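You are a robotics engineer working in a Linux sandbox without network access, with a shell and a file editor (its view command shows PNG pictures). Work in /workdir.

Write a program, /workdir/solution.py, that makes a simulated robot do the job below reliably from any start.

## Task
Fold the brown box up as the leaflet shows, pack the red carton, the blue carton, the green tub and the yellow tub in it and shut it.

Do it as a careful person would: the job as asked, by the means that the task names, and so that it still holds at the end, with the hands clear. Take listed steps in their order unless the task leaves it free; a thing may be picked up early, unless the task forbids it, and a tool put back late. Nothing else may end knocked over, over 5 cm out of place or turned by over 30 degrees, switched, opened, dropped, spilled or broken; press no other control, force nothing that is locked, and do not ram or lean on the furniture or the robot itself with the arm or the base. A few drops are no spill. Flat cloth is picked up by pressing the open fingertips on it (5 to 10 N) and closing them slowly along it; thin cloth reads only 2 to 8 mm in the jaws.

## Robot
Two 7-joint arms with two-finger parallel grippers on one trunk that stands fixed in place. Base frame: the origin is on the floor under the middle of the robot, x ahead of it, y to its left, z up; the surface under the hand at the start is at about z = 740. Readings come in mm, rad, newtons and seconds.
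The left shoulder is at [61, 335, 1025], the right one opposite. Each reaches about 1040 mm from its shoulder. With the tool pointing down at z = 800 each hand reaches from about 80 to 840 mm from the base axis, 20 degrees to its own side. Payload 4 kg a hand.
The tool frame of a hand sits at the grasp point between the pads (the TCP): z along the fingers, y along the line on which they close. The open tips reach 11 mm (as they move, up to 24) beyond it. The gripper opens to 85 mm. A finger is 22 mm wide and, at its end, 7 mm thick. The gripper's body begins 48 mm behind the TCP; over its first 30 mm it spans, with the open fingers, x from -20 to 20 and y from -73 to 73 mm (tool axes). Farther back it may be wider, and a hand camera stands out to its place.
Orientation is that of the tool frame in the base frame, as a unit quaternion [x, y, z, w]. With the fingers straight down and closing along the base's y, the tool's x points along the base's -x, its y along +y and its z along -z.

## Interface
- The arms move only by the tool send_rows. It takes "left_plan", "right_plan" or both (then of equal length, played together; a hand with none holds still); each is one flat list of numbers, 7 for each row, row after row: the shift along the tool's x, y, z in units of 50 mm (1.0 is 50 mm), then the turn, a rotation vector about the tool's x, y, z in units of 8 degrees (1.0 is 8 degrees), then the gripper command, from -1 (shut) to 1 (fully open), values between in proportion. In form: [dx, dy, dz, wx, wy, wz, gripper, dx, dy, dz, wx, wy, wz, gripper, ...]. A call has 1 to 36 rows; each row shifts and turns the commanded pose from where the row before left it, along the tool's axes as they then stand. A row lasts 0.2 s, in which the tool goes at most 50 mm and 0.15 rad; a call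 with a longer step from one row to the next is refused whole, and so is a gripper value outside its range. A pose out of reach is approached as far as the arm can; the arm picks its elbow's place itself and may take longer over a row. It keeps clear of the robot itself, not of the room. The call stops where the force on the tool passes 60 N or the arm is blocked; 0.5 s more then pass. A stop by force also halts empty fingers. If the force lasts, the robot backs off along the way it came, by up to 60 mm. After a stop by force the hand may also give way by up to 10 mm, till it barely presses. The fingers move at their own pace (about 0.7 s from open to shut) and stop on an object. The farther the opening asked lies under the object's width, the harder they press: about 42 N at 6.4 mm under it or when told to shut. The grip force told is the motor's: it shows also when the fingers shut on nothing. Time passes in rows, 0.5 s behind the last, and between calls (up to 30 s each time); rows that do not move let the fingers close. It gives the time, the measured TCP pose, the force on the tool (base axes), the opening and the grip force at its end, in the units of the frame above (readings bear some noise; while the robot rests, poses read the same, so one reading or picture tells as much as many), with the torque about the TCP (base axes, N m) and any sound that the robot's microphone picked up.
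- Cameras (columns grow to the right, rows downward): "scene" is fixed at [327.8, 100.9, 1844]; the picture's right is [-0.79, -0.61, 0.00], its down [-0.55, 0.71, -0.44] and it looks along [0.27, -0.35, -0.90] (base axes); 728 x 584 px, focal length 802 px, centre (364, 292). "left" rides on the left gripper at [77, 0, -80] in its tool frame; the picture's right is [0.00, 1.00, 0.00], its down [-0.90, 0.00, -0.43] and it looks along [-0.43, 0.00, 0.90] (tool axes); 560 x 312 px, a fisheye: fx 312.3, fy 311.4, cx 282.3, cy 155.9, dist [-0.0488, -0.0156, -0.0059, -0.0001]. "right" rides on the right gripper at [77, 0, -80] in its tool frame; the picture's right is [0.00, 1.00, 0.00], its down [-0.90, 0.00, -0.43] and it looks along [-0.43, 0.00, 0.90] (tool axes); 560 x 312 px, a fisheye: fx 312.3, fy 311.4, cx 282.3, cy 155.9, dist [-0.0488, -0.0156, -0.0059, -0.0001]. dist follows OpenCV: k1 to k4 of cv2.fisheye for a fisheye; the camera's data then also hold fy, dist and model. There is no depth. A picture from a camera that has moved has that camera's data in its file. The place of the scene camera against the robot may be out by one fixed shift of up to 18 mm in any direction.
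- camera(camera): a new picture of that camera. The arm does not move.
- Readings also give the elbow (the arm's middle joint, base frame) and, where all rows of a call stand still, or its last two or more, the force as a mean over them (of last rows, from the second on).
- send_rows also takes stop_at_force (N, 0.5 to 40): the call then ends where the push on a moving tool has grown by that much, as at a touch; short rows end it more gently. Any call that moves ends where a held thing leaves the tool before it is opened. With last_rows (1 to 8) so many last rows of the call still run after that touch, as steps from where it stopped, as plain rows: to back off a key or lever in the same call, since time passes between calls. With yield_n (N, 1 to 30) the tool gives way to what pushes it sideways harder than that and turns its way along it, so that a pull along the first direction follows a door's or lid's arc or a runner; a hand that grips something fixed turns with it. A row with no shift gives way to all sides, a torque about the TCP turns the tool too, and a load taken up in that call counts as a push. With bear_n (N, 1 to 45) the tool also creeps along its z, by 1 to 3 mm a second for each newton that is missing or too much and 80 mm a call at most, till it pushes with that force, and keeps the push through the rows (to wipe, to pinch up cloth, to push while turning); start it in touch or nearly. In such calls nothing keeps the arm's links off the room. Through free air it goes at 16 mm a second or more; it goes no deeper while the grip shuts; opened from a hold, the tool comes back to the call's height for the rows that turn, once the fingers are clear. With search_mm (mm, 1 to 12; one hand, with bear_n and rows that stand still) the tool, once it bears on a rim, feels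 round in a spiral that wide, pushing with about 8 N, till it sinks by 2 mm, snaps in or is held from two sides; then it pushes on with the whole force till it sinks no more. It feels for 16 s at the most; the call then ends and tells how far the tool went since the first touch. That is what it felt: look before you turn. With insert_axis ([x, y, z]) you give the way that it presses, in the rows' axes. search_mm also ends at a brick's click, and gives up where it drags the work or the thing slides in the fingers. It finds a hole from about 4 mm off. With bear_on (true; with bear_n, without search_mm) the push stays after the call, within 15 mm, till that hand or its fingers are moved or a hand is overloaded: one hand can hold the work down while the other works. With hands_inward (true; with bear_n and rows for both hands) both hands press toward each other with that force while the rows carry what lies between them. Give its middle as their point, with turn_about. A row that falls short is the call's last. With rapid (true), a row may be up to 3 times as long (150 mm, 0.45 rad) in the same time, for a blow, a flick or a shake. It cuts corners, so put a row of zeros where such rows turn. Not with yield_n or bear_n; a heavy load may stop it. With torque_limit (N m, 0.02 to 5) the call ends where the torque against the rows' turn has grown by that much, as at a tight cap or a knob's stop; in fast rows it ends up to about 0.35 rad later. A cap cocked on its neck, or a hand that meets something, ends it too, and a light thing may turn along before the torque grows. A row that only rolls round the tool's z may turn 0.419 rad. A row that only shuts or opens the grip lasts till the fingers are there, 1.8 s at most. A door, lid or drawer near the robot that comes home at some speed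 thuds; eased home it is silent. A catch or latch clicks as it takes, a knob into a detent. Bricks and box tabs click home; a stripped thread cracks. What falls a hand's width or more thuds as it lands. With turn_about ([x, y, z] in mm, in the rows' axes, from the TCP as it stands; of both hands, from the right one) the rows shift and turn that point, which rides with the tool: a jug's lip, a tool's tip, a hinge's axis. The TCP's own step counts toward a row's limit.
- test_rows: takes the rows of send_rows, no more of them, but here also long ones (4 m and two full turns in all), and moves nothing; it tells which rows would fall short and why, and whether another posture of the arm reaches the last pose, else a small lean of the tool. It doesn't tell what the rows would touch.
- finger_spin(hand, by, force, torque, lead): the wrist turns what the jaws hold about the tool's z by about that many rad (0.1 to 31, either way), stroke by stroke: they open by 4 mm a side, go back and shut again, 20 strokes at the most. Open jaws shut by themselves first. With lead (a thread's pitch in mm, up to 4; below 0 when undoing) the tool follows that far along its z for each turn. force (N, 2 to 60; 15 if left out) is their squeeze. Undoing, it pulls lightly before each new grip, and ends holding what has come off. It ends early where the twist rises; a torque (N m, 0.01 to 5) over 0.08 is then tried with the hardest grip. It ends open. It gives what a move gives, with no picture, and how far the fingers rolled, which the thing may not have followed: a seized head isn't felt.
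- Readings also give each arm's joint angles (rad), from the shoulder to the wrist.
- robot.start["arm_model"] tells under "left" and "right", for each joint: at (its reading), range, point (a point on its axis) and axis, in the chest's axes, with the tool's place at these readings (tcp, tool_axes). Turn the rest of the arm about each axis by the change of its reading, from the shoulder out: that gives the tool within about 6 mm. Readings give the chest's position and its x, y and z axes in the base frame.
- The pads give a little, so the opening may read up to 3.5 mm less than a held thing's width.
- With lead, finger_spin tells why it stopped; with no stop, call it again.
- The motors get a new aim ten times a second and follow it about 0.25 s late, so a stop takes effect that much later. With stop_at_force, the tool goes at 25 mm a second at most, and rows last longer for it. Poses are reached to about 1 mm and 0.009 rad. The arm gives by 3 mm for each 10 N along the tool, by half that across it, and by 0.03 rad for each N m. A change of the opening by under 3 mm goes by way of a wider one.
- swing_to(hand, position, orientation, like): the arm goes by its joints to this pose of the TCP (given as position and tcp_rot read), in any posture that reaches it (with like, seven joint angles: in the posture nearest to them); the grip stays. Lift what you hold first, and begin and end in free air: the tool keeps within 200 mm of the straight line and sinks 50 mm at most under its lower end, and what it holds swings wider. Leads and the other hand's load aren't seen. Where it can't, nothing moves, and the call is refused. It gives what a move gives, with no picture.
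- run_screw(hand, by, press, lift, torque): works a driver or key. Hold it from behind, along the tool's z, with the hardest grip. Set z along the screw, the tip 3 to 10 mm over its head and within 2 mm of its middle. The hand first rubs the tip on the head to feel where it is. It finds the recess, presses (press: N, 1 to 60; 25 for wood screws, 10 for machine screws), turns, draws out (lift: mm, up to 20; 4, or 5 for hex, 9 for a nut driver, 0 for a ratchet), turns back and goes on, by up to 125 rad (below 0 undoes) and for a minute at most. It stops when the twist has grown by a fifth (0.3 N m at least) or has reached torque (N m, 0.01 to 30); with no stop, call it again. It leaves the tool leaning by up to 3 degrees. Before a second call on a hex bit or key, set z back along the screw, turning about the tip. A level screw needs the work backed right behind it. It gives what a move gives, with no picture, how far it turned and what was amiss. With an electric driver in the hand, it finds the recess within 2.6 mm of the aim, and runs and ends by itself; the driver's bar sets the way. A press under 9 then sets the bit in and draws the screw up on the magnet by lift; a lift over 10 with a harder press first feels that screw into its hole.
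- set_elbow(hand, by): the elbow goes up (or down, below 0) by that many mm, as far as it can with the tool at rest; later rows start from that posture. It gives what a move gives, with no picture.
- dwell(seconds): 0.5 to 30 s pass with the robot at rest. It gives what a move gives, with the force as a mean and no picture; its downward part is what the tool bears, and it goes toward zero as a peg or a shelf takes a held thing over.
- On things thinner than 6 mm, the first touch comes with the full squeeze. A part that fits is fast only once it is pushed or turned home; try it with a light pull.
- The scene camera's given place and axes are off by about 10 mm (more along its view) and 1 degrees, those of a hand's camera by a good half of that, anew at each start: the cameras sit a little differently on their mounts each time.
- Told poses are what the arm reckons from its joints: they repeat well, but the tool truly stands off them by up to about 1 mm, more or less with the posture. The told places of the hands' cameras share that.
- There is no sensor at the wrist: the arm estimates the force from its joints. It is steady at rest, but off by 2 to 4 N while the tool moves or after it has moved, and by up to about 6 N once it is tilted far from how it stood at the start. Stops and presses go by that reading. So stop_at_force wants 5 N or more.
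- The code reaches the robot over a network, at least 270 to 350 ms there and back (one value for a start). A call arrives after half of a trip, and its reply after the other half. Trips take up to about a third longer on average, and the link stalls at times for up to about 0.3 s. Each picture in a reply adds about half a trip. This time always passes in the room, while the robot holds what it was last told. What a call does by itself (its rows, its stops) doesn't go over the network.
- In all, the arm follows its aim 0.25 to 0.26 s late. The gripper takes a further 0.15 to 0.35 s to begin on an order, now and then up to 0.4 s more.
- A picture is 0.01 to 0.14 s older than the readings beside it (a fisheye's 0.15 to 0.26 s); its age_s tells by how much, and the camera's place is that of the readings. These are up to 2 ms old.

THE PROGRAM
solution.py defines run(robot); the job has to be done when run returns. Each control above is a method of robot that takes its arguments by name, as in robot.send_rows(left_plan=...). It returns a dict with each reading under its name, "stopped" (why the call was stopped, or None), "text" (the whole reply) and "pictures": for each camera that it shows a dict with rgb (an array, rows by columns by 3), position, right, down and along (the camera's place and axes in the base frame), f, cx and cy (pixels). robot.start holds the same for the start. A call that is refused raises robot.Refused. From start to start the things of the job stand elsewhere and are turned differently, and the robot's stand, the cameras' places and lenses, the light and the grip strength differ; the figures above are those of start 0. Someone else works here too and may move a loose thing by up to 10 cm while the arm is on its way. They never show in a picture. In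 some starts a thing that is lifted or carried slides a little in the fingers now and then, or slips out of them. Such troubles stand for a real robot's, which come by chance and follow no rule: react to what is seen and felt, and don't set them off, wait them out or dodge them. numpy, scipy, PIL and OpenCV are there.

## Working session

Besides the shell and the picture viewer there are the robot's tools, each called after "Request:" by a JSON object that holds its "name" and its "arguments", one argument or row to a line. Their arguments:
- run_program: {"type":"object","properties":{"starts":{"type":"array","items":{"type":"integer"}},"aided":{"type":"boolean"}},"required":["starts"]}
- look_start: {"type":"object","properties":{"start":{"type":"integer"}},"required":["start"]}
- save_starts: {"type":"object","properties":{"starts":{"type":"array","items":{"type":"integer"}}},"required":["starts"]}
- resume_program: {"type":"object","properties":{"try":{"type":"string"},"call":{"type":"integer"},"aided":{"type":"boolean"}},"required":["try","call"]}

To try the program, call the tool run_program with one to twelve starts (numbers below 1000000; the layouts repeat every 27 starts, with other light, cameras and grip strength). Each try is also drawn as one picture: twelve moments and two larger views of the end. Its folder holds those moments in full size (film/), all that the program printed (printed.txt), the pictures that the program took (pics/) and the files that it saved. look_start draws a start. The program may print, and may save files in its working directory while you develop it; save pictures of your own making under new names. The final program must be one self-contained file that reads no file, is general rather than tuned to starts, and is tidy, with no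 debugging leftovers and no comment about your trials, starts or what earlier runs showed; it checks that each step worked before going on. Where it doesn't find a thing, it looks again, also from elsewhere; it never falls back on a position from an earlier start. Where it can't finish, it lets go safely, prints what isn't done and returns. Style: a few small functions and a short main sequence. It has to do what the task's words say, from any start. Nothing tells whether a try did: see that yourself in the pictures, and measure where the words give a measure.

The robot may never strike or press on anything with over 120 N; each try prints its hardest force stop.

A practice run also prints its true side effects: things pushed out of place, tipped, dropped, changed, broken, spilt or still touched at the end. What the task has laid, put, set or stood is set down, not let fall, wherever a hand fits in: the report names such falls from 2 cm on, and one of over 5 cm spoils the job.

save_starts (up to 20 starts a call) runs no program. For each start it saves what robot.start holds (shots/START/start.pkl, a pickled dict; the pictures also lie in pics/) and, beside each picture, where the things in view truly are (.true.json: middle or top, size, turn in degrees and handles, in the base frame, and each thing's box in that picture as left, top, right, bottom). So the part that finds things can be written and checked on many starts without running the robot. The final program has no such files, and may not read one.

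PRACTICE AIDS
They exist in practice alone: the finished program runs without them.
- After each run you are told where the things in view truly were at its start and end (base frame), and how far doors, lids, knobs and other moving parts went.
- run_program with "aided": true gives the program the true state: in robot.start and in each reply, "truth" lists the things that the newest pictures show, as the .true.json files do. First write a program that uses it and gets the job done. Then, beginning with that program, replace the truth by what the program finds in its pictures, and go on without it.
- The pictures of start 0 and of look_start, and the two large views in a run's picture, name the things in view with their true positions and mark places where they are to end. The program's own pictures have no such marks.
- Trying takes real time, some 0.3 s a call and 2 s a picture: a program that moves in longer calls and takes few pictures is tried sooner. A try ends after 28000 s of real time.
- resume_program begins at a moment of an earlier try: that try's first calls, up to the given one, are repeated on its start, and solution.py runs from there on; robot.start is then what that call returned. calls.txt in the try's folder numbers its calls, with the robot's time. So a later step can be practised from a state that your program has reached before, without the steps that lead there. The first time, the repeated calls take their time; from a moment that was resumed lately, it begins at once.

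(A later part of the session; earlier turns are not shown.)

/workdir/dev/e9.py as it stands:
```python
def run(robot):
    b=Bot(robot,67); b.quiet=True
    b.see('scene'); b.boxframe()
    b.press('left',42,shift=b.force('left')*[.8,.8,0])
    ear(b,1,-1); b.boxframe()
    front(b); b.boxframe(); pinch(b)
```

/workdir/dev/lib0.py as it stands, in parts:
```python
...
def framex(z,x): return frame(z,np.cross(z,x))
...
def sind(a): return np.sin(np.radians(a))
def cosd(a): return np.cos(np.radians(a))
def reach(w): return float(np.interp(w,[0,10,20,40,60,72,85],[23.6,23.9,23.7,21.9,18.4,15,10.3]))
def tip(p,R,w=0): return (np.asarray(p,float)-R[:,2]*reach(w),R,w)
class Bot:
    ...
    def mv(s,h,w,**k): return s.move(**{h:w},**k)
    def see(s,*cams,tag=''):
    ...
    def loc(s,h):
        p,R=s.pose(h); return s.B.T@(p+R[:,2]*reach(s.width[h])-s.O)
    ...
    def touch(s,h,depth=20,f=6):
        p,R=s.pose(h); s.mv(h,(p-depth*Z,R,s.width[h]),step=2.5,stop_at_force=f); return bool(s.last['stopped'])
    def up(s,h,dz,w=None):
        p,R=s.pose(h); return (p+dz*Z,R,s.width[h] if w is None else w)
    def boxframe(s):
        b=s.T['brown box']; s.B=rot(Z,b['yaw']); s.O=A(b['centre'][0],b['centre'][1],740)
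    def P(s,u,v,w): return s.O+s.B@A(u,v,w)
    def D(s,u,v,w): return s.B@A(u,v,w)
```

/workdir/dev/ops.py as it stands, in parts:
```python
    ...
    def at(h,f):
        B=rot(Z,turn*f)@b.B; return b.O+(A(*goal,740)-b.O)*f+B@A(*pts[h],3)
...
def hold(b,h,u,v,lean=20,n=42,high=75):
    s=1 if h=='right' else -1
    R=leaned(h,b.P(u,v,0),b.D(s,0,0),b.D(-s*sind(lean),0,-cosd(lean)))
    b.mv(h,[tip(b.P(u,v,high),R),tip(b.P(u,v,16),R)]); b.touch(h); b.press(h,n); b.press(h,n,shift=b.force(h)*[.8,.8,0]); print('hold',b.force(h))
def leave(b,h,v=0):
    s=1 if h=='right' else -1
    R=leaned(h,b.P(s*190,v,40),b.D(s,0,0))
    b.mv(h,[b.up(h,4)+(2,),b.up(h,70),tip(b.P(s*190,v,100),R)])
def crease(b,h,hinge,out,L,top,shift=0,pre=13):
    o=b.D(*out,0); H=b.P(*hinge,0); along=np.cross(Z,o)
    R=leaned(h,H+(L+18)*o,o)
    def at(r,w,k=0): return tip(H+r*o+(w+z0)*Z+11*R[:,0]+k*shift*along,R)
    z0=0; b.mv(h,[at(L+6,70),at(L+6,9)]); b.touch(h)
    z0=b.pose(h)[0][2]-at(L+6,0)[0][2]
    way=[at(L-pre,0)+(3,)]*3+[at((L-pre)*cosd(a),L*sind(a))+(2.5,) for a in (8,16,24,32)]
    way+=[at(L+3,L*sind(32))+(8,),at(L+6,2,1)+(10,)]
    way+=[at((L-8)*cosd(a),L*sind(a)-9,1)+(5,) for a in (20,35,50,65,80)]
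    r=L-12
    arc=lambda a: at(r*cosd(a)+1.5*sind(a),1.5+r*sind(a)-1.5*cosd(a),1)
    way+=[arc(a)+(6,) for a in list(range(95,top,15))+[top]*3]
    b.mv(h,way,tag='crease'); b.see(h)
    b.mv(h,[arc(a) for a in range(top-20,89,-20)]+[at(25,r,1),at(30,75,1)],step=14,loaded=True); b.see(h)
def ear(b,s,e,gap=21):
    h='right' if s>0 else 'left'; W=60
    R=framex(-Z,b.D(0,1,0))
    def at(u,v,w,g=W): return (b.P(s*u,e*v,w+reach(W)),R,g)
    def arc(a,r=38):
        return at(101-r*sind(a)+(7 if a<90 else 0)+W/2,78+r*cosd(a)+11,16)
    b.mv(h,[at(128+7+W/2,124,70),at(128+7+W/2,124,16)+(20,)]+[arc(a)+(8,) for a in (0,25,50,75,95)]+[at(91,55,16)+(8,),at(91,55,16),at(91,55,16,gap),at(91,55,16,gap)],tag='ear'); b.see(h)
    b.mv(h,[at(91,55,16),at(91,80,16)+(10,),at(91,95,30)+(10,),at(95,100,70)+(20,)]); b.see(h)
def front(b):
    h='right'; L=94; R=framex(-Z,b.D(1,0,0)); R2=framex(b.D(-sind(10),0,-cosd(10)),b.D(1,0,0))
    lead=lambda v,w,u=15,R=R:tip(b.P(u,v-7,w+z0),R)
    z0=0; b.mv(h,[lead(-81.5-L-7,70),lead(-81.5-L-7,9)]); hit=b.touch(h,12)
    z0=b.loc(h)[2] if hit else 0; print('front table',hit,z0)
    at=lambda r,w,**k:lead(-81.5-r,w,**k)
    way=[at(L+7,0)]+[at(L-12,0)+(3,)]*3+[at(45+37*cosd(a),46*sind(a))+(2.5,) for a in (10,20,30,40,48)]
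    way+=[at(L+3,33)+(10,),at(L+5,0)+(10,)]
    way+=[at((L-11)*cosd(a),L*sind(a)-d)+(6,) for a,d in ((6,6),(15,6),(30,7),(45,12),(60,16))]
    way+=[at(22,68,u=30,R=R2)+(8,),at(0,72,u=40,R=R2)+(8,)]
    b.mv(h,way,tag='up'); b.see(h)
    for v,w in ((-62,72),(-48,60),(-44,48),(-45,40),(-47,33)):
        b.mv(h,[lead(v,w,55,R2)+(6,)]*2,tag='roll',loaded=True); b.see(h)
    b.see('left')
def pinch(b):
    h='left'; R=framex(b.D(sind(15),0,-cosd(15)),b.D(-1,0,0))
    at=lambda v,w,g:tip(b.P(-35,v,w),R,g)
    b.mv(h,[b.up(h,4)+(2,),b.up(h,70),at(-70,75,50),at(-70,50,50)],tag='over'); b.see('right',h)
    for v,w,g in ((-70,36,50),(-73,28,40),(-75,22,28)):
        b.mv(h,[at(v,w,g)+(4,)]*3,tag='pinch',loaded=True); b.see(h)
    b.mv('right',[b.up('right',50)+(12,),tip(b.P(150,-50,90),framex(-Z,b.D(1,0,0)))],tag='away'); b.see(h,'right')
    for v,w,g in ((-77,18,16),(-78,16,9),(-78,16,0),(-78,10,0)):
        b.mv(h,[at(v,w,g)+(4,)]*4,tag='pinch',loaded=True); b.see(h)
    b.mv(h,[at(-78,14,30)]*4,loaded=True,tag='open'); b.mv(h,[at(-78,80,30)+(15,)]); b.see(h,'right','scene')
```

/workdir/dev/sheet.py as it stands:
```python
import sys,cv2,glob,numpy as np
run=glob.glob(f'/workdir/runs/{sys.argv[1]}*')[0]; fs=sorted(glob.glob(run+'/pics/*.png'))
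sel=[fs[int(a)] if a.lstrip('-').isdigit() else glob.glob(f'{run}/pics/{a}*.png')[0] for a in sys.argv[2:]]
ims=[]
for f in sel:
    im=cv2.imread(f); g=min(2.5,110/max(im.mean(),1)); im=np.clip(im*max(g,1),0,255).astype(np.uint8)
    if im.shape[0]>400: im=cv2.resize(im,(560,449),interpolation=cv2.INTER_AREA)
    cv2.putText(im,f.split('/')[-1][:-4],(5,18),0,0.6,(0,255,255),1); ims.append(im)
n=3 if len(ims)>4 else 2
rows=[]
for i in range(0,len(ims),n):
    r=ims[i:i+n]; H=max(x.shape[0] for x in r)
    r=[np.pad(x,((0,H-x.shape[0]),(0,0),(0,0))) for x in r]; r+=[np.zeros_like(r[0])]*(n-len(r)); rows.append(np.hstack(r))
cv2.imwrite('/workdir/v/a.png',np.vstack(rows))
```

Request:
{"name": "resume_program", "arguments": {
  "try": "016_start0",
  "call": 67,
  "aided": true
}}

```text
start 0: the program ran to its end; ended at 253 s after 47 calls; force stops 0; side effects: ox box front is still touched; picture: runs/019_start0/film.png
truly, at the start (base frame, mm): brown box middle [587.0, -235.0, 741.0], turned -82.0 degrees; red carton middle [726.0, 82.0, 756.0], turned -54.0 degrees; brown box inside top [589.0, -235.0, 743.0], turned -82.0 degrees; blue carton middle [640.0, -41.0, 756.0], turned 77.0 degrees; green tub middle [454.0, -489.0, 756.0], turned 27.0 degrees; yellow tub middle [631.0, -500.0, 756.0], turned 78.0 degrees; brown box right front ear middle [499.0, -368.0, 741.0], turned to -0.0 degrees (shut 90.0, open 0.0); brown box right side middle [605.0, -353.0, 741.0], turned to 0.0 degrees (shut 90.0, open 0.0); pivot pin middle [707.0, 462.0, 749.0], turned -90.0 degrees; brown box front wall middle [484.0, -250.0, 741.0], turned to -0.0 degrees (shut 90.0, open 0.0); brown box wall top middle [458.0, -254.0, 741.0], turned to -0.0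 degrees (shut 90.0, open 0.0); brown box inner wall middle [433.0, -258.0, 741.0], turned to 0.0 degrees (shut 90.0, open 0.0); ball knob middle [715.0, 392.0, 754.0], turned -90.0 degrees; brown box right back ear middle [707.0, -337.0, 741.0], turned to 0.0 degrees (shut 90.0, open 0.0); red lever middle [775.0, 517.0, 756.0], turned -93.0 degrees; brown box back wall middle [690.0, -220.0, 741.0], turned to -0.0 degrees (shut 90.0, open 0.0)
truly, at the end (base frame, mm): brown box middle [518.0, -190.0, 742.0], turned -84.0 degrees; red carton middle [660.0, -641.0, 756.0], turned -90.0 degrees; brown box inside top [520.0, -190.0, 743.0], turned -84.0 degrees; blue carton middle [532.0, -621.0, 756.0], turned 0.0 degrees; green tub middle [454.0, -489.0, 756.0], turned 27.0 degrees; yellow tub middle [631.0, -500.0, 756.0], turned 78.0 degrees; brown box left front ear middle [431.0, -121.0, 772.0], turned to 87.2 degrees (shut 90.0, open 0.0); brown box front wall middle [414.0, -200.0, 744.0], turned to 7.3 degrees (shut 90.0, open 0.0); brown box wall top middle [390.0, -203.0, 750.0], turned to 39.4 degrees (shut 90.0, open 0.0); brown box inner wall middle [373.0, -205.0, 769.0], turned to 1.8 degrees (shut 90.0, open 0.0); brown box left side middle [507.0, -86.0, 763.0], turned to 70.8 degrees (shut 90.0, open 0.0); brown box right side middle [528.0, -293.0, 763.0], turned to 71.5 degrees (shut 90.0, open 0.0); brown box right front ear middle [445.0, -274.0, 772.0], turned to 85.2 degrees (shut 90.0, open 0.0); brown box left back ear middle [588.0, -102.0, 771.0], turned to 88.3 degrees (shut 90.0, open 0.0); brown box right back ear middle [607.0, -261.0, 771.0], turned to 83.2 degrees (shut 90.0, open 0.0); brown box back wall middle [622.0, -179.0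, 742.0], turned to -0.0 degrees (shut 90.0, open 0.0)
truly, parts that move: brown box right front ear turns from 90 (shut) to 0 (open) degrees: -0 at the start, -0 to 156.7 on the way, 85.2 at the end; brown box right side turns from 90 (shut) to 0 (open) degrees: 0 at the start, 0 to 84.8 on the way, 71.5 at the end; brown box front wall turns from 90 (shut) to 0 (open) degrees: -0 at the start, -0 to 37.2 on the way, 7.3 at the end; brown box wall top turns from 90 (shut) to 0 (open) degrees: -0 at the start, -0 to 79.5 on the way, 39.4 at the end; brown box inner wall turns from 90 (shut) to 0 (open) degrees: 0 at the start, 0 to 11.9 on the way, 1.8 at the end; brown box right back ear turns from 90 (shut) to 0 (open) degrees: 0 at the start, 0 to 83.4 on the way, 83.2 at the end; brown box back wall turns from 90 (shut) to 0 (open) degrees: -0 at the start, -0 to 0.2 on the way, -0 at the end; brown box left side turns from 90 (shut) to 0 (open) degrees: 71 at the start, 70.8 to 71 on the way, 70.8 at the end
#68  seen: lb_ear=88 lf_ear=87 l_side=71 rb_ear=83 r_side=71 ([528.0, -196.0, 741.0], -85.0, 0)
#70 t=184.6 ear Fl[ 0  0 41] | r e[ 0.5 -0.1 -0.5] 0d w21 Fr[0 1 1] 
#71  seen: rf_ear=157 r_side=85 ([529.0, -196.0, 741.0], -85.0, 0)
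#73  seen: rf_ear=86 r_side=72 ([529.0, -196.0, 741.0], -85.0, 0)
front table False 0
#77 t=209.1 up Fl[ 4  0 41] | r e[-1.2  0.5 -0.2] 1d w0 Fr[-4  1  1] 
#78  seen: f_wall=37 i_wall=12 w_top=80 ([532.0, -196.0, 741.0], -84.0, 0)
#79 t=211.5 roll Fl[ 4  0 41] | r e[ 0.4  0.2 -0.5] 0d w0 Fr[-1  2  0] 
#80  seen: f_wall=14 i_wall=2 w_top=40 ([532.0, -196.0, 741.0], -84.0, 0)
#81 t=213.8 roll Fl[ 4  0 41] | r e[ 1.1  0.6 -0.5] 0d w0 Fr[0 0 0] 
#82  seen:  ([532.0, -196.0, 741.0], -84.0, 0)
#83 t=215.9 roll Fl[ 4  0 41] | r e[ 0.2  0.3 -0.3] 0d w0 Fr[-1  1  0] 
#84  seen:  ([532.0, -196.0, 741.0], -84.0, 0)
#85 t=217.9 roll Fl[ 4  0 41] | r e[ 0.3  0.7 -0.3] 0d w0 Fr[0 1 1] 
#86  seen:  ([532.0, -196.0, 741.0], -84.0, 0)
#87 t=219.7 roll Fl[ 4  0 41] | r e[ 0.8 -0.1 -0.5] 0d w0 Fr[-1  1  0] 
#88  seen:  ([532.0, -196.0, 741.0], -84.0, 0)
#89  seen:  ([532.0, -196.0, 741.0], -84.0, 0)
#90 t=223.2 over | l e[-10.9   8.  -33.4] 3d w50 Fl[ 2 -2  1] 
#92  seen: lf_ear=79 ([525.0, -191.0, 741.0], -84.0, 0)
#93 t=226.2 pinch | l e[-10.9   7.6 -28.7] 3d w51 Fl[0 2 9] 
#94  seen: f_wall=6 ([525.0, -191.0, 742.0], -84.0, 0)
#95 t=228.3 pinch | l e[ -5.    7.6 -21.6] 2d w40 Fl[ 3  2 16] 
#96  seen: f_wall=3 ([525.0, -191.0, 741.0], -84.0, 0)
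#97 t=230.4 pinch | l e[ -1.6   7.  -15.6] 2d w28 Fl[ 6  3 24] 
#98  seen: f_wall=6 lf_ear=86 ([525.0, -191.0, 741.0], -84.0, 0)
#99 t=233.5 away Fl[ 6  3 24] | r e[-0.1  0.4  0.1] 0d w0 Fr[1 1 1] 
#101  seen:  ([524.0, -191.0, 741.0], -84.0, 0)
#102 t=236.1 pinch | l e[  0.8   6.4 -12. ] 1d w15 Fl[ 8  4 27] 
#103  seen: f_wall=10 lf_ear=94 ([524.0, -191.0, 741.0], -84.0, 0)
#104 t=238.2 pinch | l e[  1.7   5.5 -10.2] 1d w4 Fl[ 8  3 29] 
#105  seen: lf_ear=101 ([523.0, -192.0, 741.0], -84.0, 0)
#106 t=245.1 pinch | l e[  0.9   5.5 -10.1] 1d w4 Fl[ 8  3 30] 
#107  seen:  ([522.0, -192.0, 741.0], -84.0, 0)
#108 t=247.5 pinch | l e[ 0.8  5.4 -4.1] 1d w4 Fl[ 5  6 39] 
#109  seen:  ([522.0, -192.0, 741.0], -84.0, 0)
#110 t=250.1 open | l e[ -2.1   4.3 -10.7] 1d w32 Fl[ 5  1 29] 
#111 t=251.7  | l e[-12.2   6.1 -72.1] 3d w41 Fl[-1  1  3] stopped in row 4 (left hand): the held thing left the tool; the commanded pose is now the measured one
#114  seen: f_wall=7 lf_ear=87 ([518.0, -190.0, 742.0], -84.0, 0)
```

```bash
cd /workdir; cat $(ls -d runs/* | tail -1)/printed.txt | head -20; python dev/sheet.py 019 -18 -16 -14 -13 -12 -10 -9 -8 -5 -3 -2 -1
```

```text
#68  seen: lb_ear=88 lf_ear=87 l_side=71 rb_ear=83 r_side=71 ([528.0, -196.0, 741.0], -85.0, 0)
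#70 t=184.6 ear Fl[ 0  0 41] | r e[ 0.5 -0.1 -0.5] 0d w21 Fr[0 1 1] 
#71  seen: rf_ear=157 r_side=85 ([529.0, -196.0, 741.0], -85.0, 0)
#73  seen: rf_ear=86 r_side=72 ([529.0, -196.0, 741.0], -85.0, 0)
front table False 0
#77 t=209.1 up Fl[ 4  0 41] | r e[-1.2  0.5 -0.2] 1d w0 Fr[-4  1  1] 
#78  seen: f_wall=37 i_wall=12 w_top=80 ([532.0, -196.0, 741.0], -84.0, 0)
#79 t=211.5 roll Fl[ 4  0 41] | r e[ 0.4  0.2 -0.5] 0d w0 Fr[-1  2  0] 
#80  seen: f_wall=14 i_wall=2 w_top=40 ([532.0, -196.0, 741.0], -84.0, 0)
#81 t=213.8 roll Fl[ 4  0 41] | r e[ 1.1  0.6 -0.5] 0d w0 Fr[0 0 0] 
#82  seen:  ([532.0, -196.0, 741.0], -84.0, 0)
#83 t=215.9 roll Fl[ 4  0 41] | r e[ 0.2  0.3 -0.3] 0d w0 Fr[-1  1  0] 
#84  seen:  ([532.0, -196.0, 741.0], -84.0, 0)
#85 t=217.9 roll Fl[ 4  0 41] | r e[ 0.3  0.7 -0.3] 0d w0 Fr[0 1 1] 
#86  seen:  ([532.0, -196.0, 741.0], -84.0, 0)
#87 t=219.7 roll Fl[ 4  0 41] | r e[ 0.8 -0.1 -0.5] 0d w0 Fr[-1  1  0] 
#88  seen:  ([532.0, -196.0, 741.0], -84.0, 0)
#89  seen:  ([532.0, -196.0, 741.0], -84.0, 0)
#90 t=223.2 over | l e[-10.9   8.  -33.4] 3d w50 Fl[ 2 -2  1] 
#92  seen: lf_ear=79 ([525.0, -191.0, 741.0], -84.0, 0)
```

View /workdir/v/a.png

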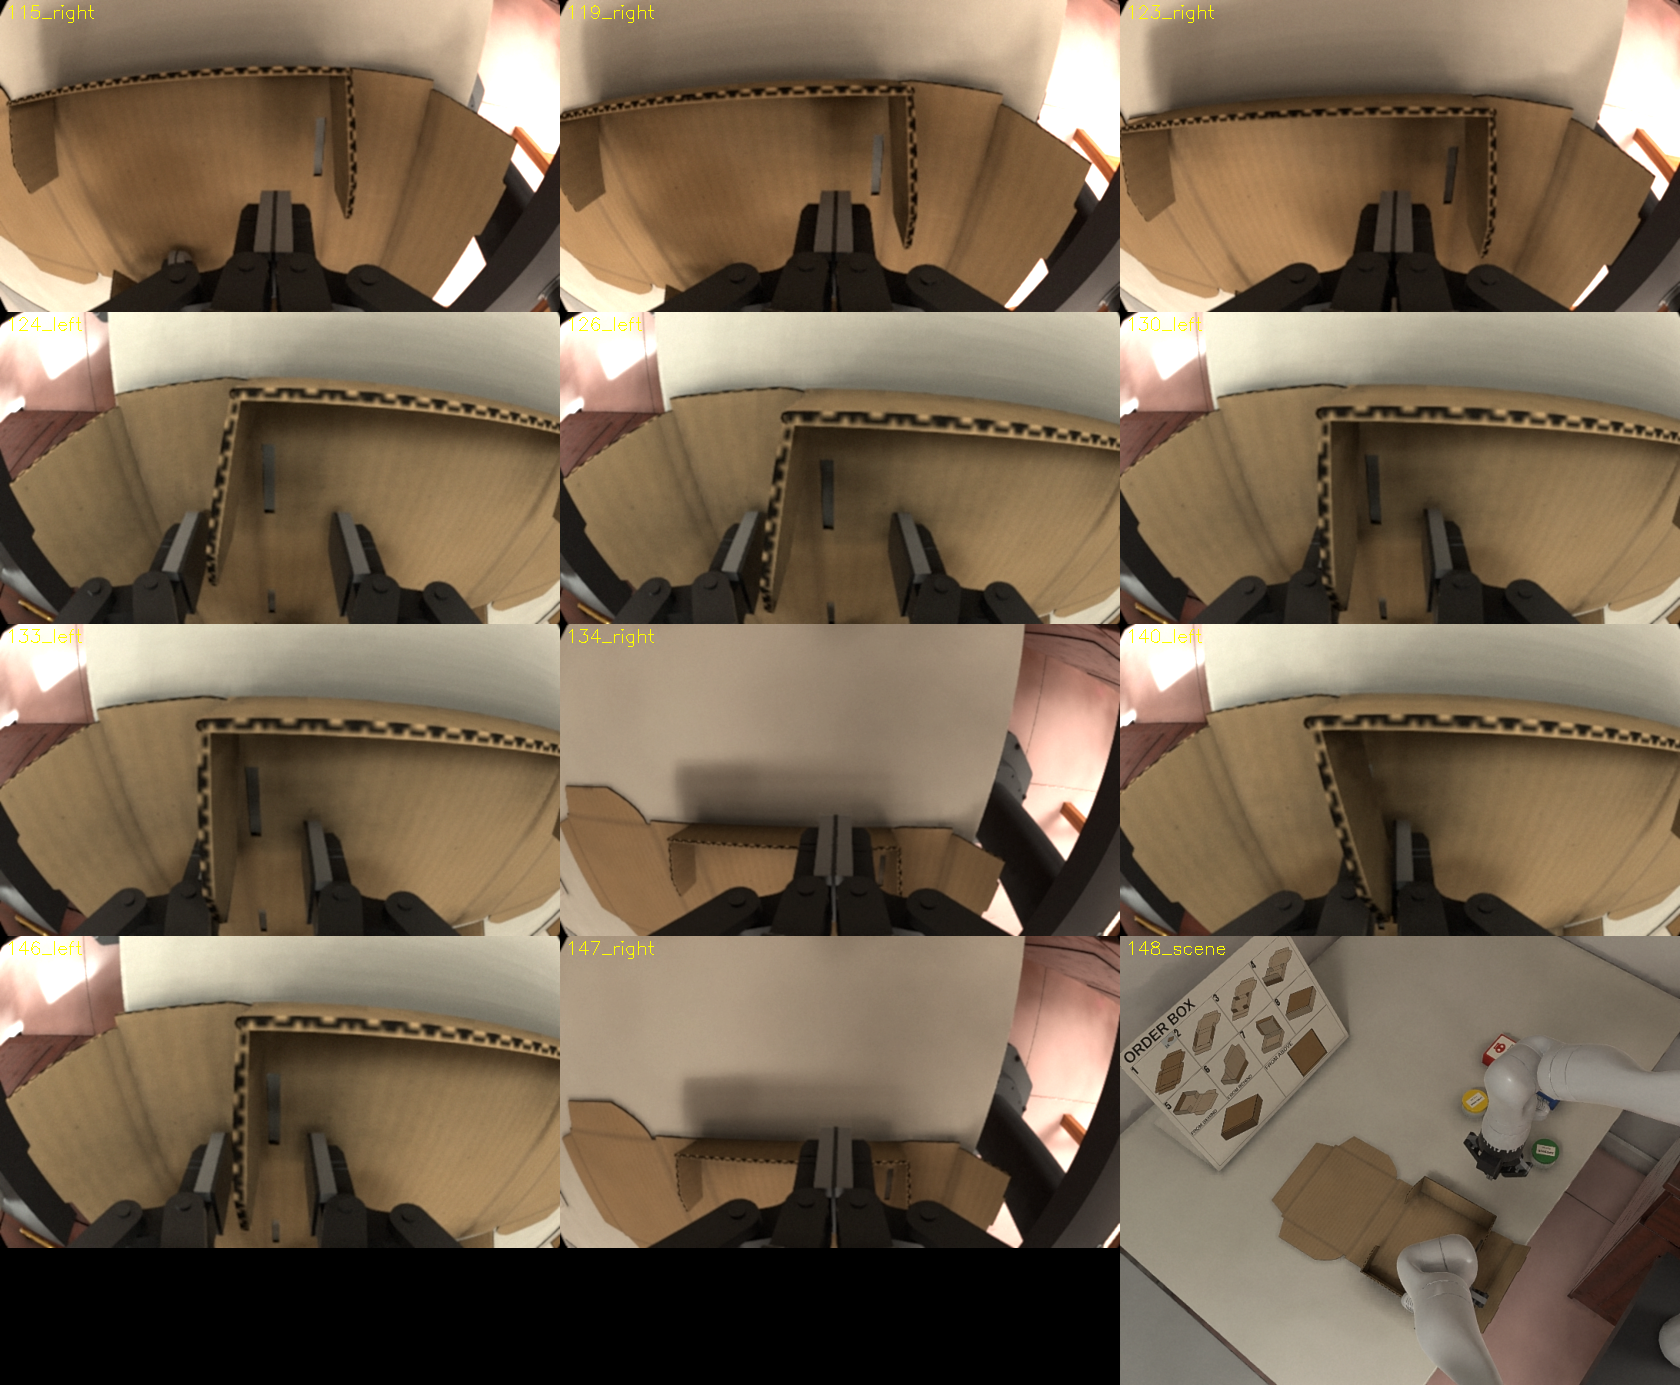

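```bash
cd /workdir/dev; python - <<'EOF'
s=open('ops.py').read()
i=s.index("    way+=[at((L-11)*cosd(a),L*sind(a)-d)"); j=s.index("        b.mv(h,[lead(v,w,55,R2)")
s=s[:i]+'''    way+=[at(45+41*cosd(a),49*sind(a)-8)+(5,) for a in (12,25,40,55)]
    b.mv(h,way,tag='curl'); b.see(h)
    b.mv(h,[at(56,18)+(6,),at(50,2)+(5,)],tag='low',loaded=True); b.see(h)
    b.mv(h,[at(41,2)+(4,)]+[at(41*cosd(a),48*sind(a)-6)+(4,) for a in (20,35)],tag='lift',loaded=True); b.see(h)
    b.mv(h,[at(41*cosd(a),48*sind(a)-10)+(5,) for a in (55,70)]+[at(1,36,u=30,R=R2)+(5,)],tag='up',loaded=True); b.see(h)
    for v,w in ((-82,66),(-60,66),(-46,52),(-45,42),(-47,34)):
'''+s[j:]
s=s.replace("b.mv(h,[b.up(h,4)+(2,),b.up(h,70),at(-70,75,50),at(-70,50,50)],tag='over')","b.mv(h,[b.up(h,30)+(8,),b.up(h,100)]); b.mv(h,[at(-70,80,50),at(-70,50,50)+(15,)],tag='over')")
s=s.replace("b.mv(h,[b.up(h,4)+(2,),b.up(h,70),tip(b.P(s*190,v,100),R)])","b.mv(h,[b.up(h,30)+(8,),b.up(h,100)]); b.mv(h,tip(b.P(s*190,v,100),R))")
open('ops.py','w').write(s)
EOF
cat lib0.py ops.py e9.py > ../solution.py
```

```text
(no output)
```

Request:
{"name": "resume_program", "arguments": {
  "try": "016_start0",
  "call": 67,
  "aided": true
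}}

```text
start 0: the program ran to its end; ended at 258 s after 54 calls; force stops 0; side effects: ox box inner is still touched; picture: runs/020_start0/film.png
truly, at the start (base frame, mm): brown box middle [587.0, -235.0, 741.0], turned -82.0 degrees; red carton middle [726.0, 82.0, 756.0], turned -54.0 degrees; brown box inside top [589.0, -235.0, 743.0], turned -82.0 degrees; blue carton middle [640.0, -41.0, 756.0], turned 77.0 degrees; green tub middle [454.0, -489.0, 756.0], turned 27.0 degrees; yellow tub middle [631.0, -500.0, 756.0], turned 78.0 degrees; brown box right front ear middle [499.0, -368.0, 741.0], turned to -0.0 degrees (shut 90.0, open 0.0); brown box right side middle [605.0, -353.0, 741.0], turned to 0.0 degrees (shut 90.0, open 0.0); pivot pin middle [707.0, 462.0, 749.0], turned -90.0 degrees; brown box front wall middle [484.0, -250.0, 741.0], turned to -0.0 degrees (shut 90.0, open 0.0); brown box wall top middle [458.0, -254.0, 741.0], turned to -0.0 degrees (shut 90.0, open 0.0); brown box inner wall middle [433.0, -258.0, 741.0], turned to 0.0 degrees (shut 90.0, open 0.0); ball knob middle [715.0, 392.0, 754.0], turned -90.0 degrees; brown box right back ear middle [707.0, -337.0, 741.0], turned to 0.0 degrees (shut 90.0, open 0.0); red lever middle [775.0, 517.0, 756.0], turned -93.0 degrees; brown box back wall middle [690.0, -220.0, 741.0], turned to -0.0 degrees (shut 90.0, open 0.0)
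truly, at the end (base frame, mm): brown box middle [562.0, -188.0, 741.0], turned -87.0 degrees; red carton middle [660.0, -641.0, 756.0], turned -90.0 degrees; brown box inside top [564.0, -188.0, 743.0], turned -87.0 degrees; blue carton middle [532.0, -621.0, 756.0], turned 0.0 degrees; green tub middle [454.0, -489.0, 756.0], turned 27.0 degrees; yellow tub middle [631.0, -500.0, 756.0], turned 78.0 degrees; brown box inner wall middle [476.0, -193.0, 802.0], turned to 10.2 degrees (shut 90.0, open 0.0); brown box wall top middle [459.0, -194.0, 783.0], turned to 62.6 degrees (shut 90.0, open 0.0); brown box left front ear middle [478.0, -117.0, 771.0], turned to 87.0 degrees (shut 90.0, open 0.0); brown box front wall middle [469.0, -194.0, 761.0], turned to 58.8 degrees (shut 90.0, open 0.0); brown box right side middle [568.0, -291.0, 763.0], turned to 73.6 degrees (shut 90.0, open 0.0); brown box left side middle [556.0, -86.0, 763.0], turned to 73.3 degrees (shut 90.0, open 0.0); brown box right back ear middle [648.0, -262.0, 770.0], turned to 83.0 degrees (shut 90.0, open 0.0); brown box left back ear middle [637.0, -106.0, 770.0], turned to 88.0 degrees (shut 90.0, open 0.0); brown box back wall middle [666.0, -183.0, 741.0], turned to 0.0 degrees (shut 90.0, open 0.0); brown box right lid wing middle [774.0, -286.0, 742.0], turned to 0.1 degrees (shut 90.0, open 0.0)
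truly, parts that move: brown box right front ear turns from 90 (shut) to 0 (open) degrees: -0 at the start, -0 to 156.6 on the way, 87.1 at the end; brown box right side turns from 90 (shut) to 0 (open) degrees: 0 at the start, 0 to 91.8 on the way, 73.6 at the end; brown box front wall turns from 90 (shut) to 0 (open) degrees: -0 at the start, -0.3 to 93.4 on the way, 58.8 at the end; brown box wall top turns from 90 (shut) to 0 (open) degrees: -0 at the start, -0 to 95.3 on the way, 62.6 at the end; brown box inner wall turns from 90 (shut) to 0 (open) degrees: 0 at the start, 0 to 22 on the way, 10.2 at the end; brown box right back ear turns from 90 (shut) to 0 (open) degrees: 0 at the start, 0 to 83.4 on the way, 83 at the end; brown box back wall turns from 90 (shut) to 0 (open) degrees: -0 at the start, -0 to 0.2 on the way, 0 at the end; brown box left side turns from 90 (shut) to 0 (open) degrees: 71 at the start, 71 to 91.8 on the way, 73.3 at the end
4.0, 0)
#83 t=215.7 up Fl[ 4  0 41] | r e[0.1 4.6 7.8] 1d w0 Fr[-6 10 16] 
#84  seen: f_wall=90 i_wall=4 lf_ear=114 rf_ear=114 w_top=62 ([532.0, -196.0, 741.0], -84.0, 0)
#85 t=218.6 roll Fl[ 4  0 40] | r e[ 0.  -0.3  0.2] 0d w0 Fr[-2  1 -1] 
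#86  seen: f_wall=65 i_wall=6 lf_ear=87 rf_ear=87 w_top=56 ([532.0, -196.0, 741.0], -84.0, 0)
#87 t=220.9 roll Fl[ 4 -1 40] | r e[-0.7 -0.6 -0.4] 0d w0 Fr[-2  1  1] 
#88  seen: f_wall=80 lf_ear=95 l_side=73 rf_ear=95 r_side=73 w_top=60 ([532.0, -196.0, 741.0], -84.0, 0)
#89 t=223.2 roll Fl[ 5 -1 40] | r e[ 1.5 -0.5  3.1] 0d w0 Fr[-1  1  7] 
#90  seen: f_wall=93 i_wall=9 lf_ear=119 l_side=81 rf_ear=118 r_side=82 w_top=68 ([532.0, -196.0, 741.0], -84.0, 0)
#91 t=225.1 roll Fl[ 5 -1 40] | r e[ 1.  -0.5 11.9] 0d w0 Fr[-8  0 25] 
#92  seen: i_wall=11 ([532.0, -196.0, 741.0], -84.0, 0)
#93 t=227.0 roll Fl[ 4 -1 41] | r e[ 2.5 -0.1 18.6] 1d w0 Fr[-8  0 37] 
#94  seen: lf_ear=121 l_side=83 rf_ear=120 r_side=84 w_top=70 ([532.0, -196.0, 741.0], -84.0, 0)
#95  seen:  ([532.0, -196.0, 741.0], -84.0, 0)
#97 t=231.8 over | l e[ 1.2 -0.4  2.6] 0d w51 Fl[-1  1  6] Fr[-6  0 35] 
#99  seen: i_wall=13 l_side=87 r_side=87 w_top=76 ([532.0, -196.0, 741.0], -84.0, 0)
#100 t=234.8 pinch | l e[ 6.1 -0.1  9.6] 1d w52 Fl[ 4  2 12] Fr[-4  0 29] 
#101  seen: i_wall=11 lf_ear=125 l_side=92 rf_ear=124 r_side=92 w_top=84 ([532.0, -196.0, 741.0], -84.0, 0)
#102 t=237.4 pinch | l e[11.   0.4 17.9] 2d w41 Fl[ 5  5 23] Fr[-4  0 28] 
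#103  seen: f_wall=92 ([532.0, -196.0, 741.0], -84.0, 0)
#104 t=240.1 pinch | l e[ 9.9 -0.1 24.6] 3d w33 Fl[ 2 10 32] Fr[-3  0 28] 
#105  seen: i_wall=14 lf_ear=123 w_top=82 ([532.0, -196.0, 741.0], -84.0, 0)
#106 t=243.1 away Fl[ 2 10 32] | r e[ -2.4  -0.8 -14.3] 1d w0 Fr[-1  0  1] 
#108  seen: i_wall=16 rf_ear=121 w_top=80 ([532.0, -197.0, 741.0], -84.0, 0)
#109 t=245.6 pinch | l e[10.6 -0.6 27.8] 3d w31 Fl[ 1 11 37] 
#110  seen: i_wall=18 lf_ear=121 ([532.0, -197.0, 741.0], -84.0, 0)
#111 t=247.8 pinch | l e[11.4 -0.7 29.7] 2d w31 Fl[ 1 12 40] 
#112  seen: w_top=79 ([532.0, -197.0, 741.0], -84.0, 0)
#113 t=250.4 pinch | l e[11.  -0.9 30.2] 3d w30 Fl[ 0 12 41] 
#114  seen: i_wall=21 lf_ear=119 rf_ear=119 ([532.0, -197.0, 741.0], -84.0, 0)
#115 t=252.7 pinch | l e[11.  -1.2 36.1] 2d w30 Fl[-2 15 49] 
#116  seen:  ([532.0, -197.0, 741.0], -84.0, 0)
#117 t=254.8 open | l e[ 2.  -6.7 15.8] 1d w38 Fl[-1 -2 22] 
#121  seen: f_wall=59 i_wall=10 lf_ear=87 l_side=73 rf_ear=87 r_side=74 w_top=63 ([562.0, -188.0, 741.0], -87.0, 0)
```

```bash
cd /workdir; cat $(ls -d runs/* | tail -1)/printed.txt | head -22; python dev/sheet.py 020 -20 -18 -16 -14 -13 -12 -10 -9 -8 -5 -3 -1
```

```text
#68  seen: lb_ear=88 lf_ear=87 l_side=71 rb_ear=83 r_side=71 ([528.0, -196.0, 741.0], -85.0, 0)
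#70 t=185.4 ear Fl[ 0  0 41] | r e[ 0.4 -0.1 -0.2] 0d w21 Fr[-1  0  0] 
#71  seen: rf_ear=157 r_side=85 ([529.0, -196.0, 741.0], -85.0, 0)
#73  seen: rf_ear=87 r_side=72 ([529.0, -196.0, 741.0], -85.0, 0)
front table False 0
#77 t=206.1 curl Fl[ 4  0 40] | r e[-5.  -1.3  2.3] 1d w0 Fr[-10   0   9] 
#78  seen: i_wall=18 w_top=45 ([531.0, -196.0, 741.0], -84.0, 0)
#79 t=209.0 low Fl[ 4 -1 40] | r e[-1.4 -0.1 10.1] 1d w0 Fr[-8 -2 25] 
#80  seen: w_top=75 ([531.0, -196.0, 741.0], -84.0, 0)
#81 t=212.3 lift Fl[ 4  0 40] | r e[-7.1 -0.5 -1.4] 1d w0 Fr[-11   0   1] 
#82  seen: f_wall=20 i_wall=9 w_top=95 ([532.0, -196.0, 741.0], -84.0, 0)
#83 t=215.7 up Fl[ 4  0 41] | r e[0.1 4.6 7.8] 1d w0 Fr[-6 10 16] 
#84  seen: f_wall=90 i_wall=4 lf_ear=114 rf_ear=114 w_top=62 ([532.0, -196.0, 741.0], -84.0, 0)
#85 t=218.6 roll Fl[ 4  0 40] | r e[ 0.  -0.3  0.2] 0d w0 Fr[-2  1 -1] 
#86  seen: f_wall=65 i_wall=6 lf_ear=87 rf_ear=87 w_top=56 ([532.0, -196.0, 741.0], -84.0, 0)
#87 t=220.9 roll Fl[ 4 -1 40] | r e[-0.7 -0.6 -0.4] 0d w0 Fr[-2  1  1] 
#88  seen: f_wall=80 lf_ear=95 l_side=73 rf_ear=95 r_side=73 w_top=60 ([532.0, -196.0, 741.0], -84.0, 0)
#89 t=223.2 roll Fl[ 5 -1 40] | r e[ 1.5 -0.5  3.1] 0d w0 Fr[-1  1  7] 
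#90  seen: f_wall=93 i_wall=9 lf_ear=119 l_side=81 rf_ear=118 r_side=82 w_top=68 ([532.0, -196.0, 741.0], -84.0, 0)
#91 t=225.1 roll Fl[ 5 -1 40] | r e[ 1.  -0.5 11.9] 0d w0 Fr[-8  0 25] 
#92  seen: i_wall=11 ([532.0, -196.0, 741.0], -84.0, 0)
#93 t=227.0 roll Fl[ 4 -1 41] | r e[ 2.5 -0.1 18.6] 1d w0 Fr[-8  0 37] 
```

View /workdir/v/a.png

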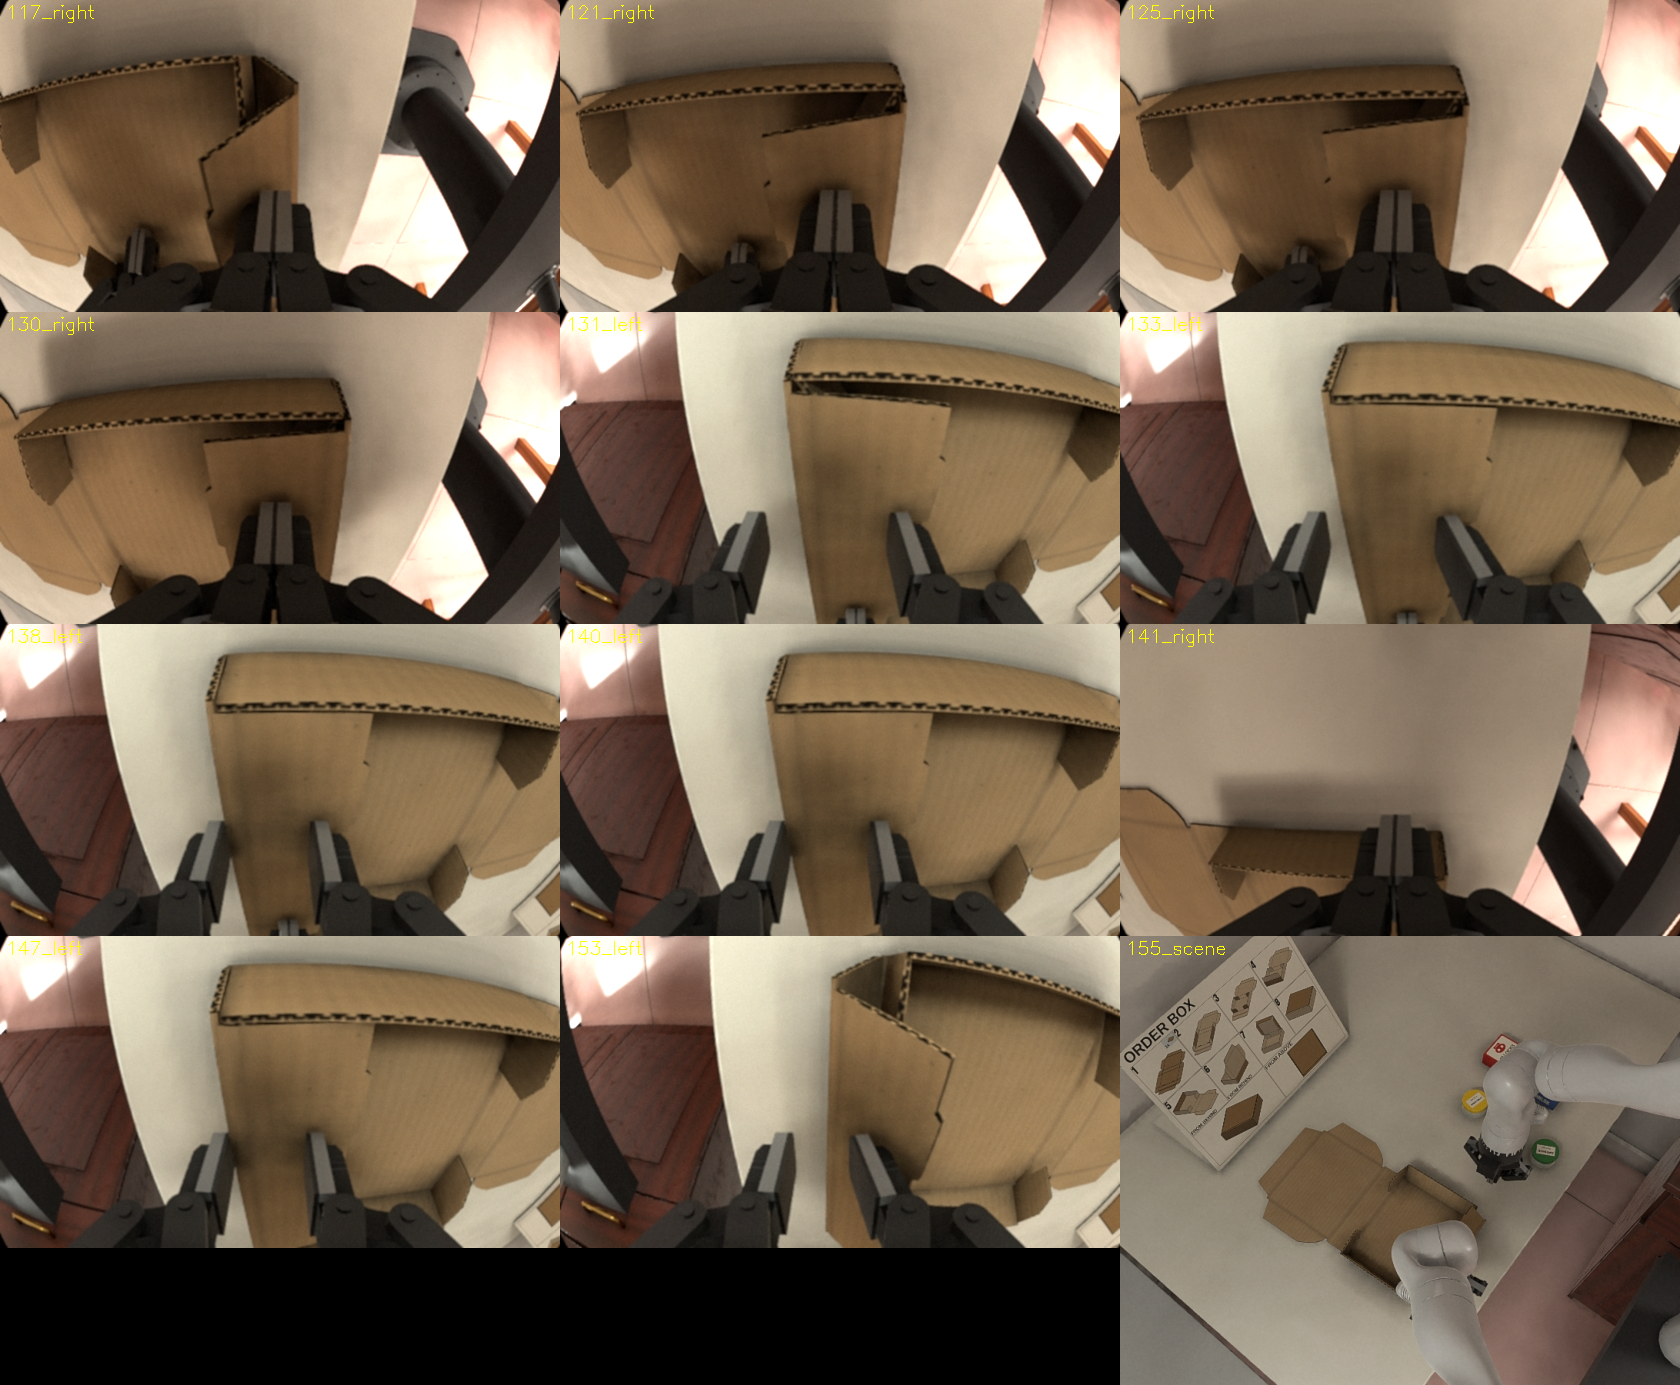

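```bash
cd /workdir/dev; python - <<'EOF'
s=open('ops.py').read()
i=s.index("def ear("); j=s.index("def pinch(")
s=s[:i]+'''def ear(b,s,e,gap=21):
    h='right' if s>0 else 'left'; W=60
    R=framex(-Z,b.D(0,1,0))
    def at(u,v,w,g=W): return (b.P(s*u,e*v,w+reach(W)),R,g)
    def arc(a,r=38):
        return at(101-r*sind(a)+(7 if a<90 else 0)+W/2,78+r*cosd(a)+11,16)
    way=[at(128+7+W/2,124,70),at(128+7+W/2,124,16)+(20,)]+[arc(a)+(8,) for a in (0,25,50,75,95)]
    way+=[at(91,55,16)+(8,),at(91,55,16),at(91,55,16,gap),at(91,55,16,gap)] if gap else [at(91,82,16)]*2
    b.mv(h,way,tag='ear'); b.see(h)
    b.mv(h,([at(91,55,16)] if gap else [])+[at(91,80,16)+(10,),at(91,95,30)+(10,),at(95,100,70)+(20,)]); b.see(h)
def front(b):
    h='right'; L=94; R=framex(-Z,b.D(0,1,0))
    lead=lambda v,w,u=15:tip(b.P(u,v-11,w+z0),R)
    z0=0; b.mv(h,[lead(-81.5-L-7,70),lead(-81.5-L-7,9)]); hit=b.touch(h,12)
    z0=b.loc(h)[2] if hit else 0; print('front table',hit,z0)
    at=lambda r,w,**k:lead(-81.5-r,w,**k)
    way=[at(L+7,0)]+[at(L-12,0)+(3,)]*3+[at(45+37*cosd(a),46*sind(a))+(2.5,) for a in (10,20,30,40,48)]
    way+=[at(L+3,33)+(10,),at(L+5,0)+(10,)]
    way+=[at(45+41*cosd(a),49*sind(a)-8)+(5,) for a in (12,25,40,55,70,85)]
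    b.mv(h,way,tag='curl'); b.see(h)
    b.mv(h,[at(52,25,u=55)+(8,),at(51,2,u=55)+(6,)],tag='low',loaded=True); b.see(h)
    b.mv(h,[at(41,2,u=55)+(4,)]+[at(41*cosd(a),48*sind(a)-6,u=55)+(4,) for a in (20,35)],tag='lift',loaded=True); b.see(h)
    b.mv(h,[at(41*cosd(a),48*sind(a)-8,u=55)+(5,) for a in (55,70)],tag='up',loaded=True); b.see(h)
    for v,w in ((-85,42),(-82,66),(-60,66),(-46,55),(-34,50),(-32,42),(-32,34)):
        b.mv(h,[lead(v,w,55)+(6,)]*2,tag='roll',loaded=True); b.see(h)
'''+s[j:]
s=s.replace("def crease(b,h,hinge,out,L,top,shift=0,pre=13):","def crease(b,h,hinge,out,L,top,shift=0,pre=13,dwell=3):").replace("+[top]*3]","+[top]*dwell]")
open('ops.py','w').write(s)
EOF
cat > e8.py <<'EOF'
def run(robot):
    b=Bot(robot,23); b.quiet=True
    b.see('scene'); b.boxframe()
    hold(b,'left',-45,0); b.see('right'); b.boxframe(); crease(b,'right',(96.5,0),(1,0),45,170,dwell=15)
    leave(b,'left'); hold(b,'right',45,0); b.see('left'); b.boxframe(); crease(b,'left',(-96.5,0),(-1,0),45,150,dwell=15)
    ear(b,-1,-1,0); ear(b,-1,1)
    leave(b,'right'); hold(b,'left',-35,20); b.see('right'); b.boxframe()
    ear(b,1,1); ear(b,1,-1,0); b.boxframe()
    front(b)
EOF
cat lib0.py ops.py e8.py > ../solution.py
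```

```text
(no output)
```

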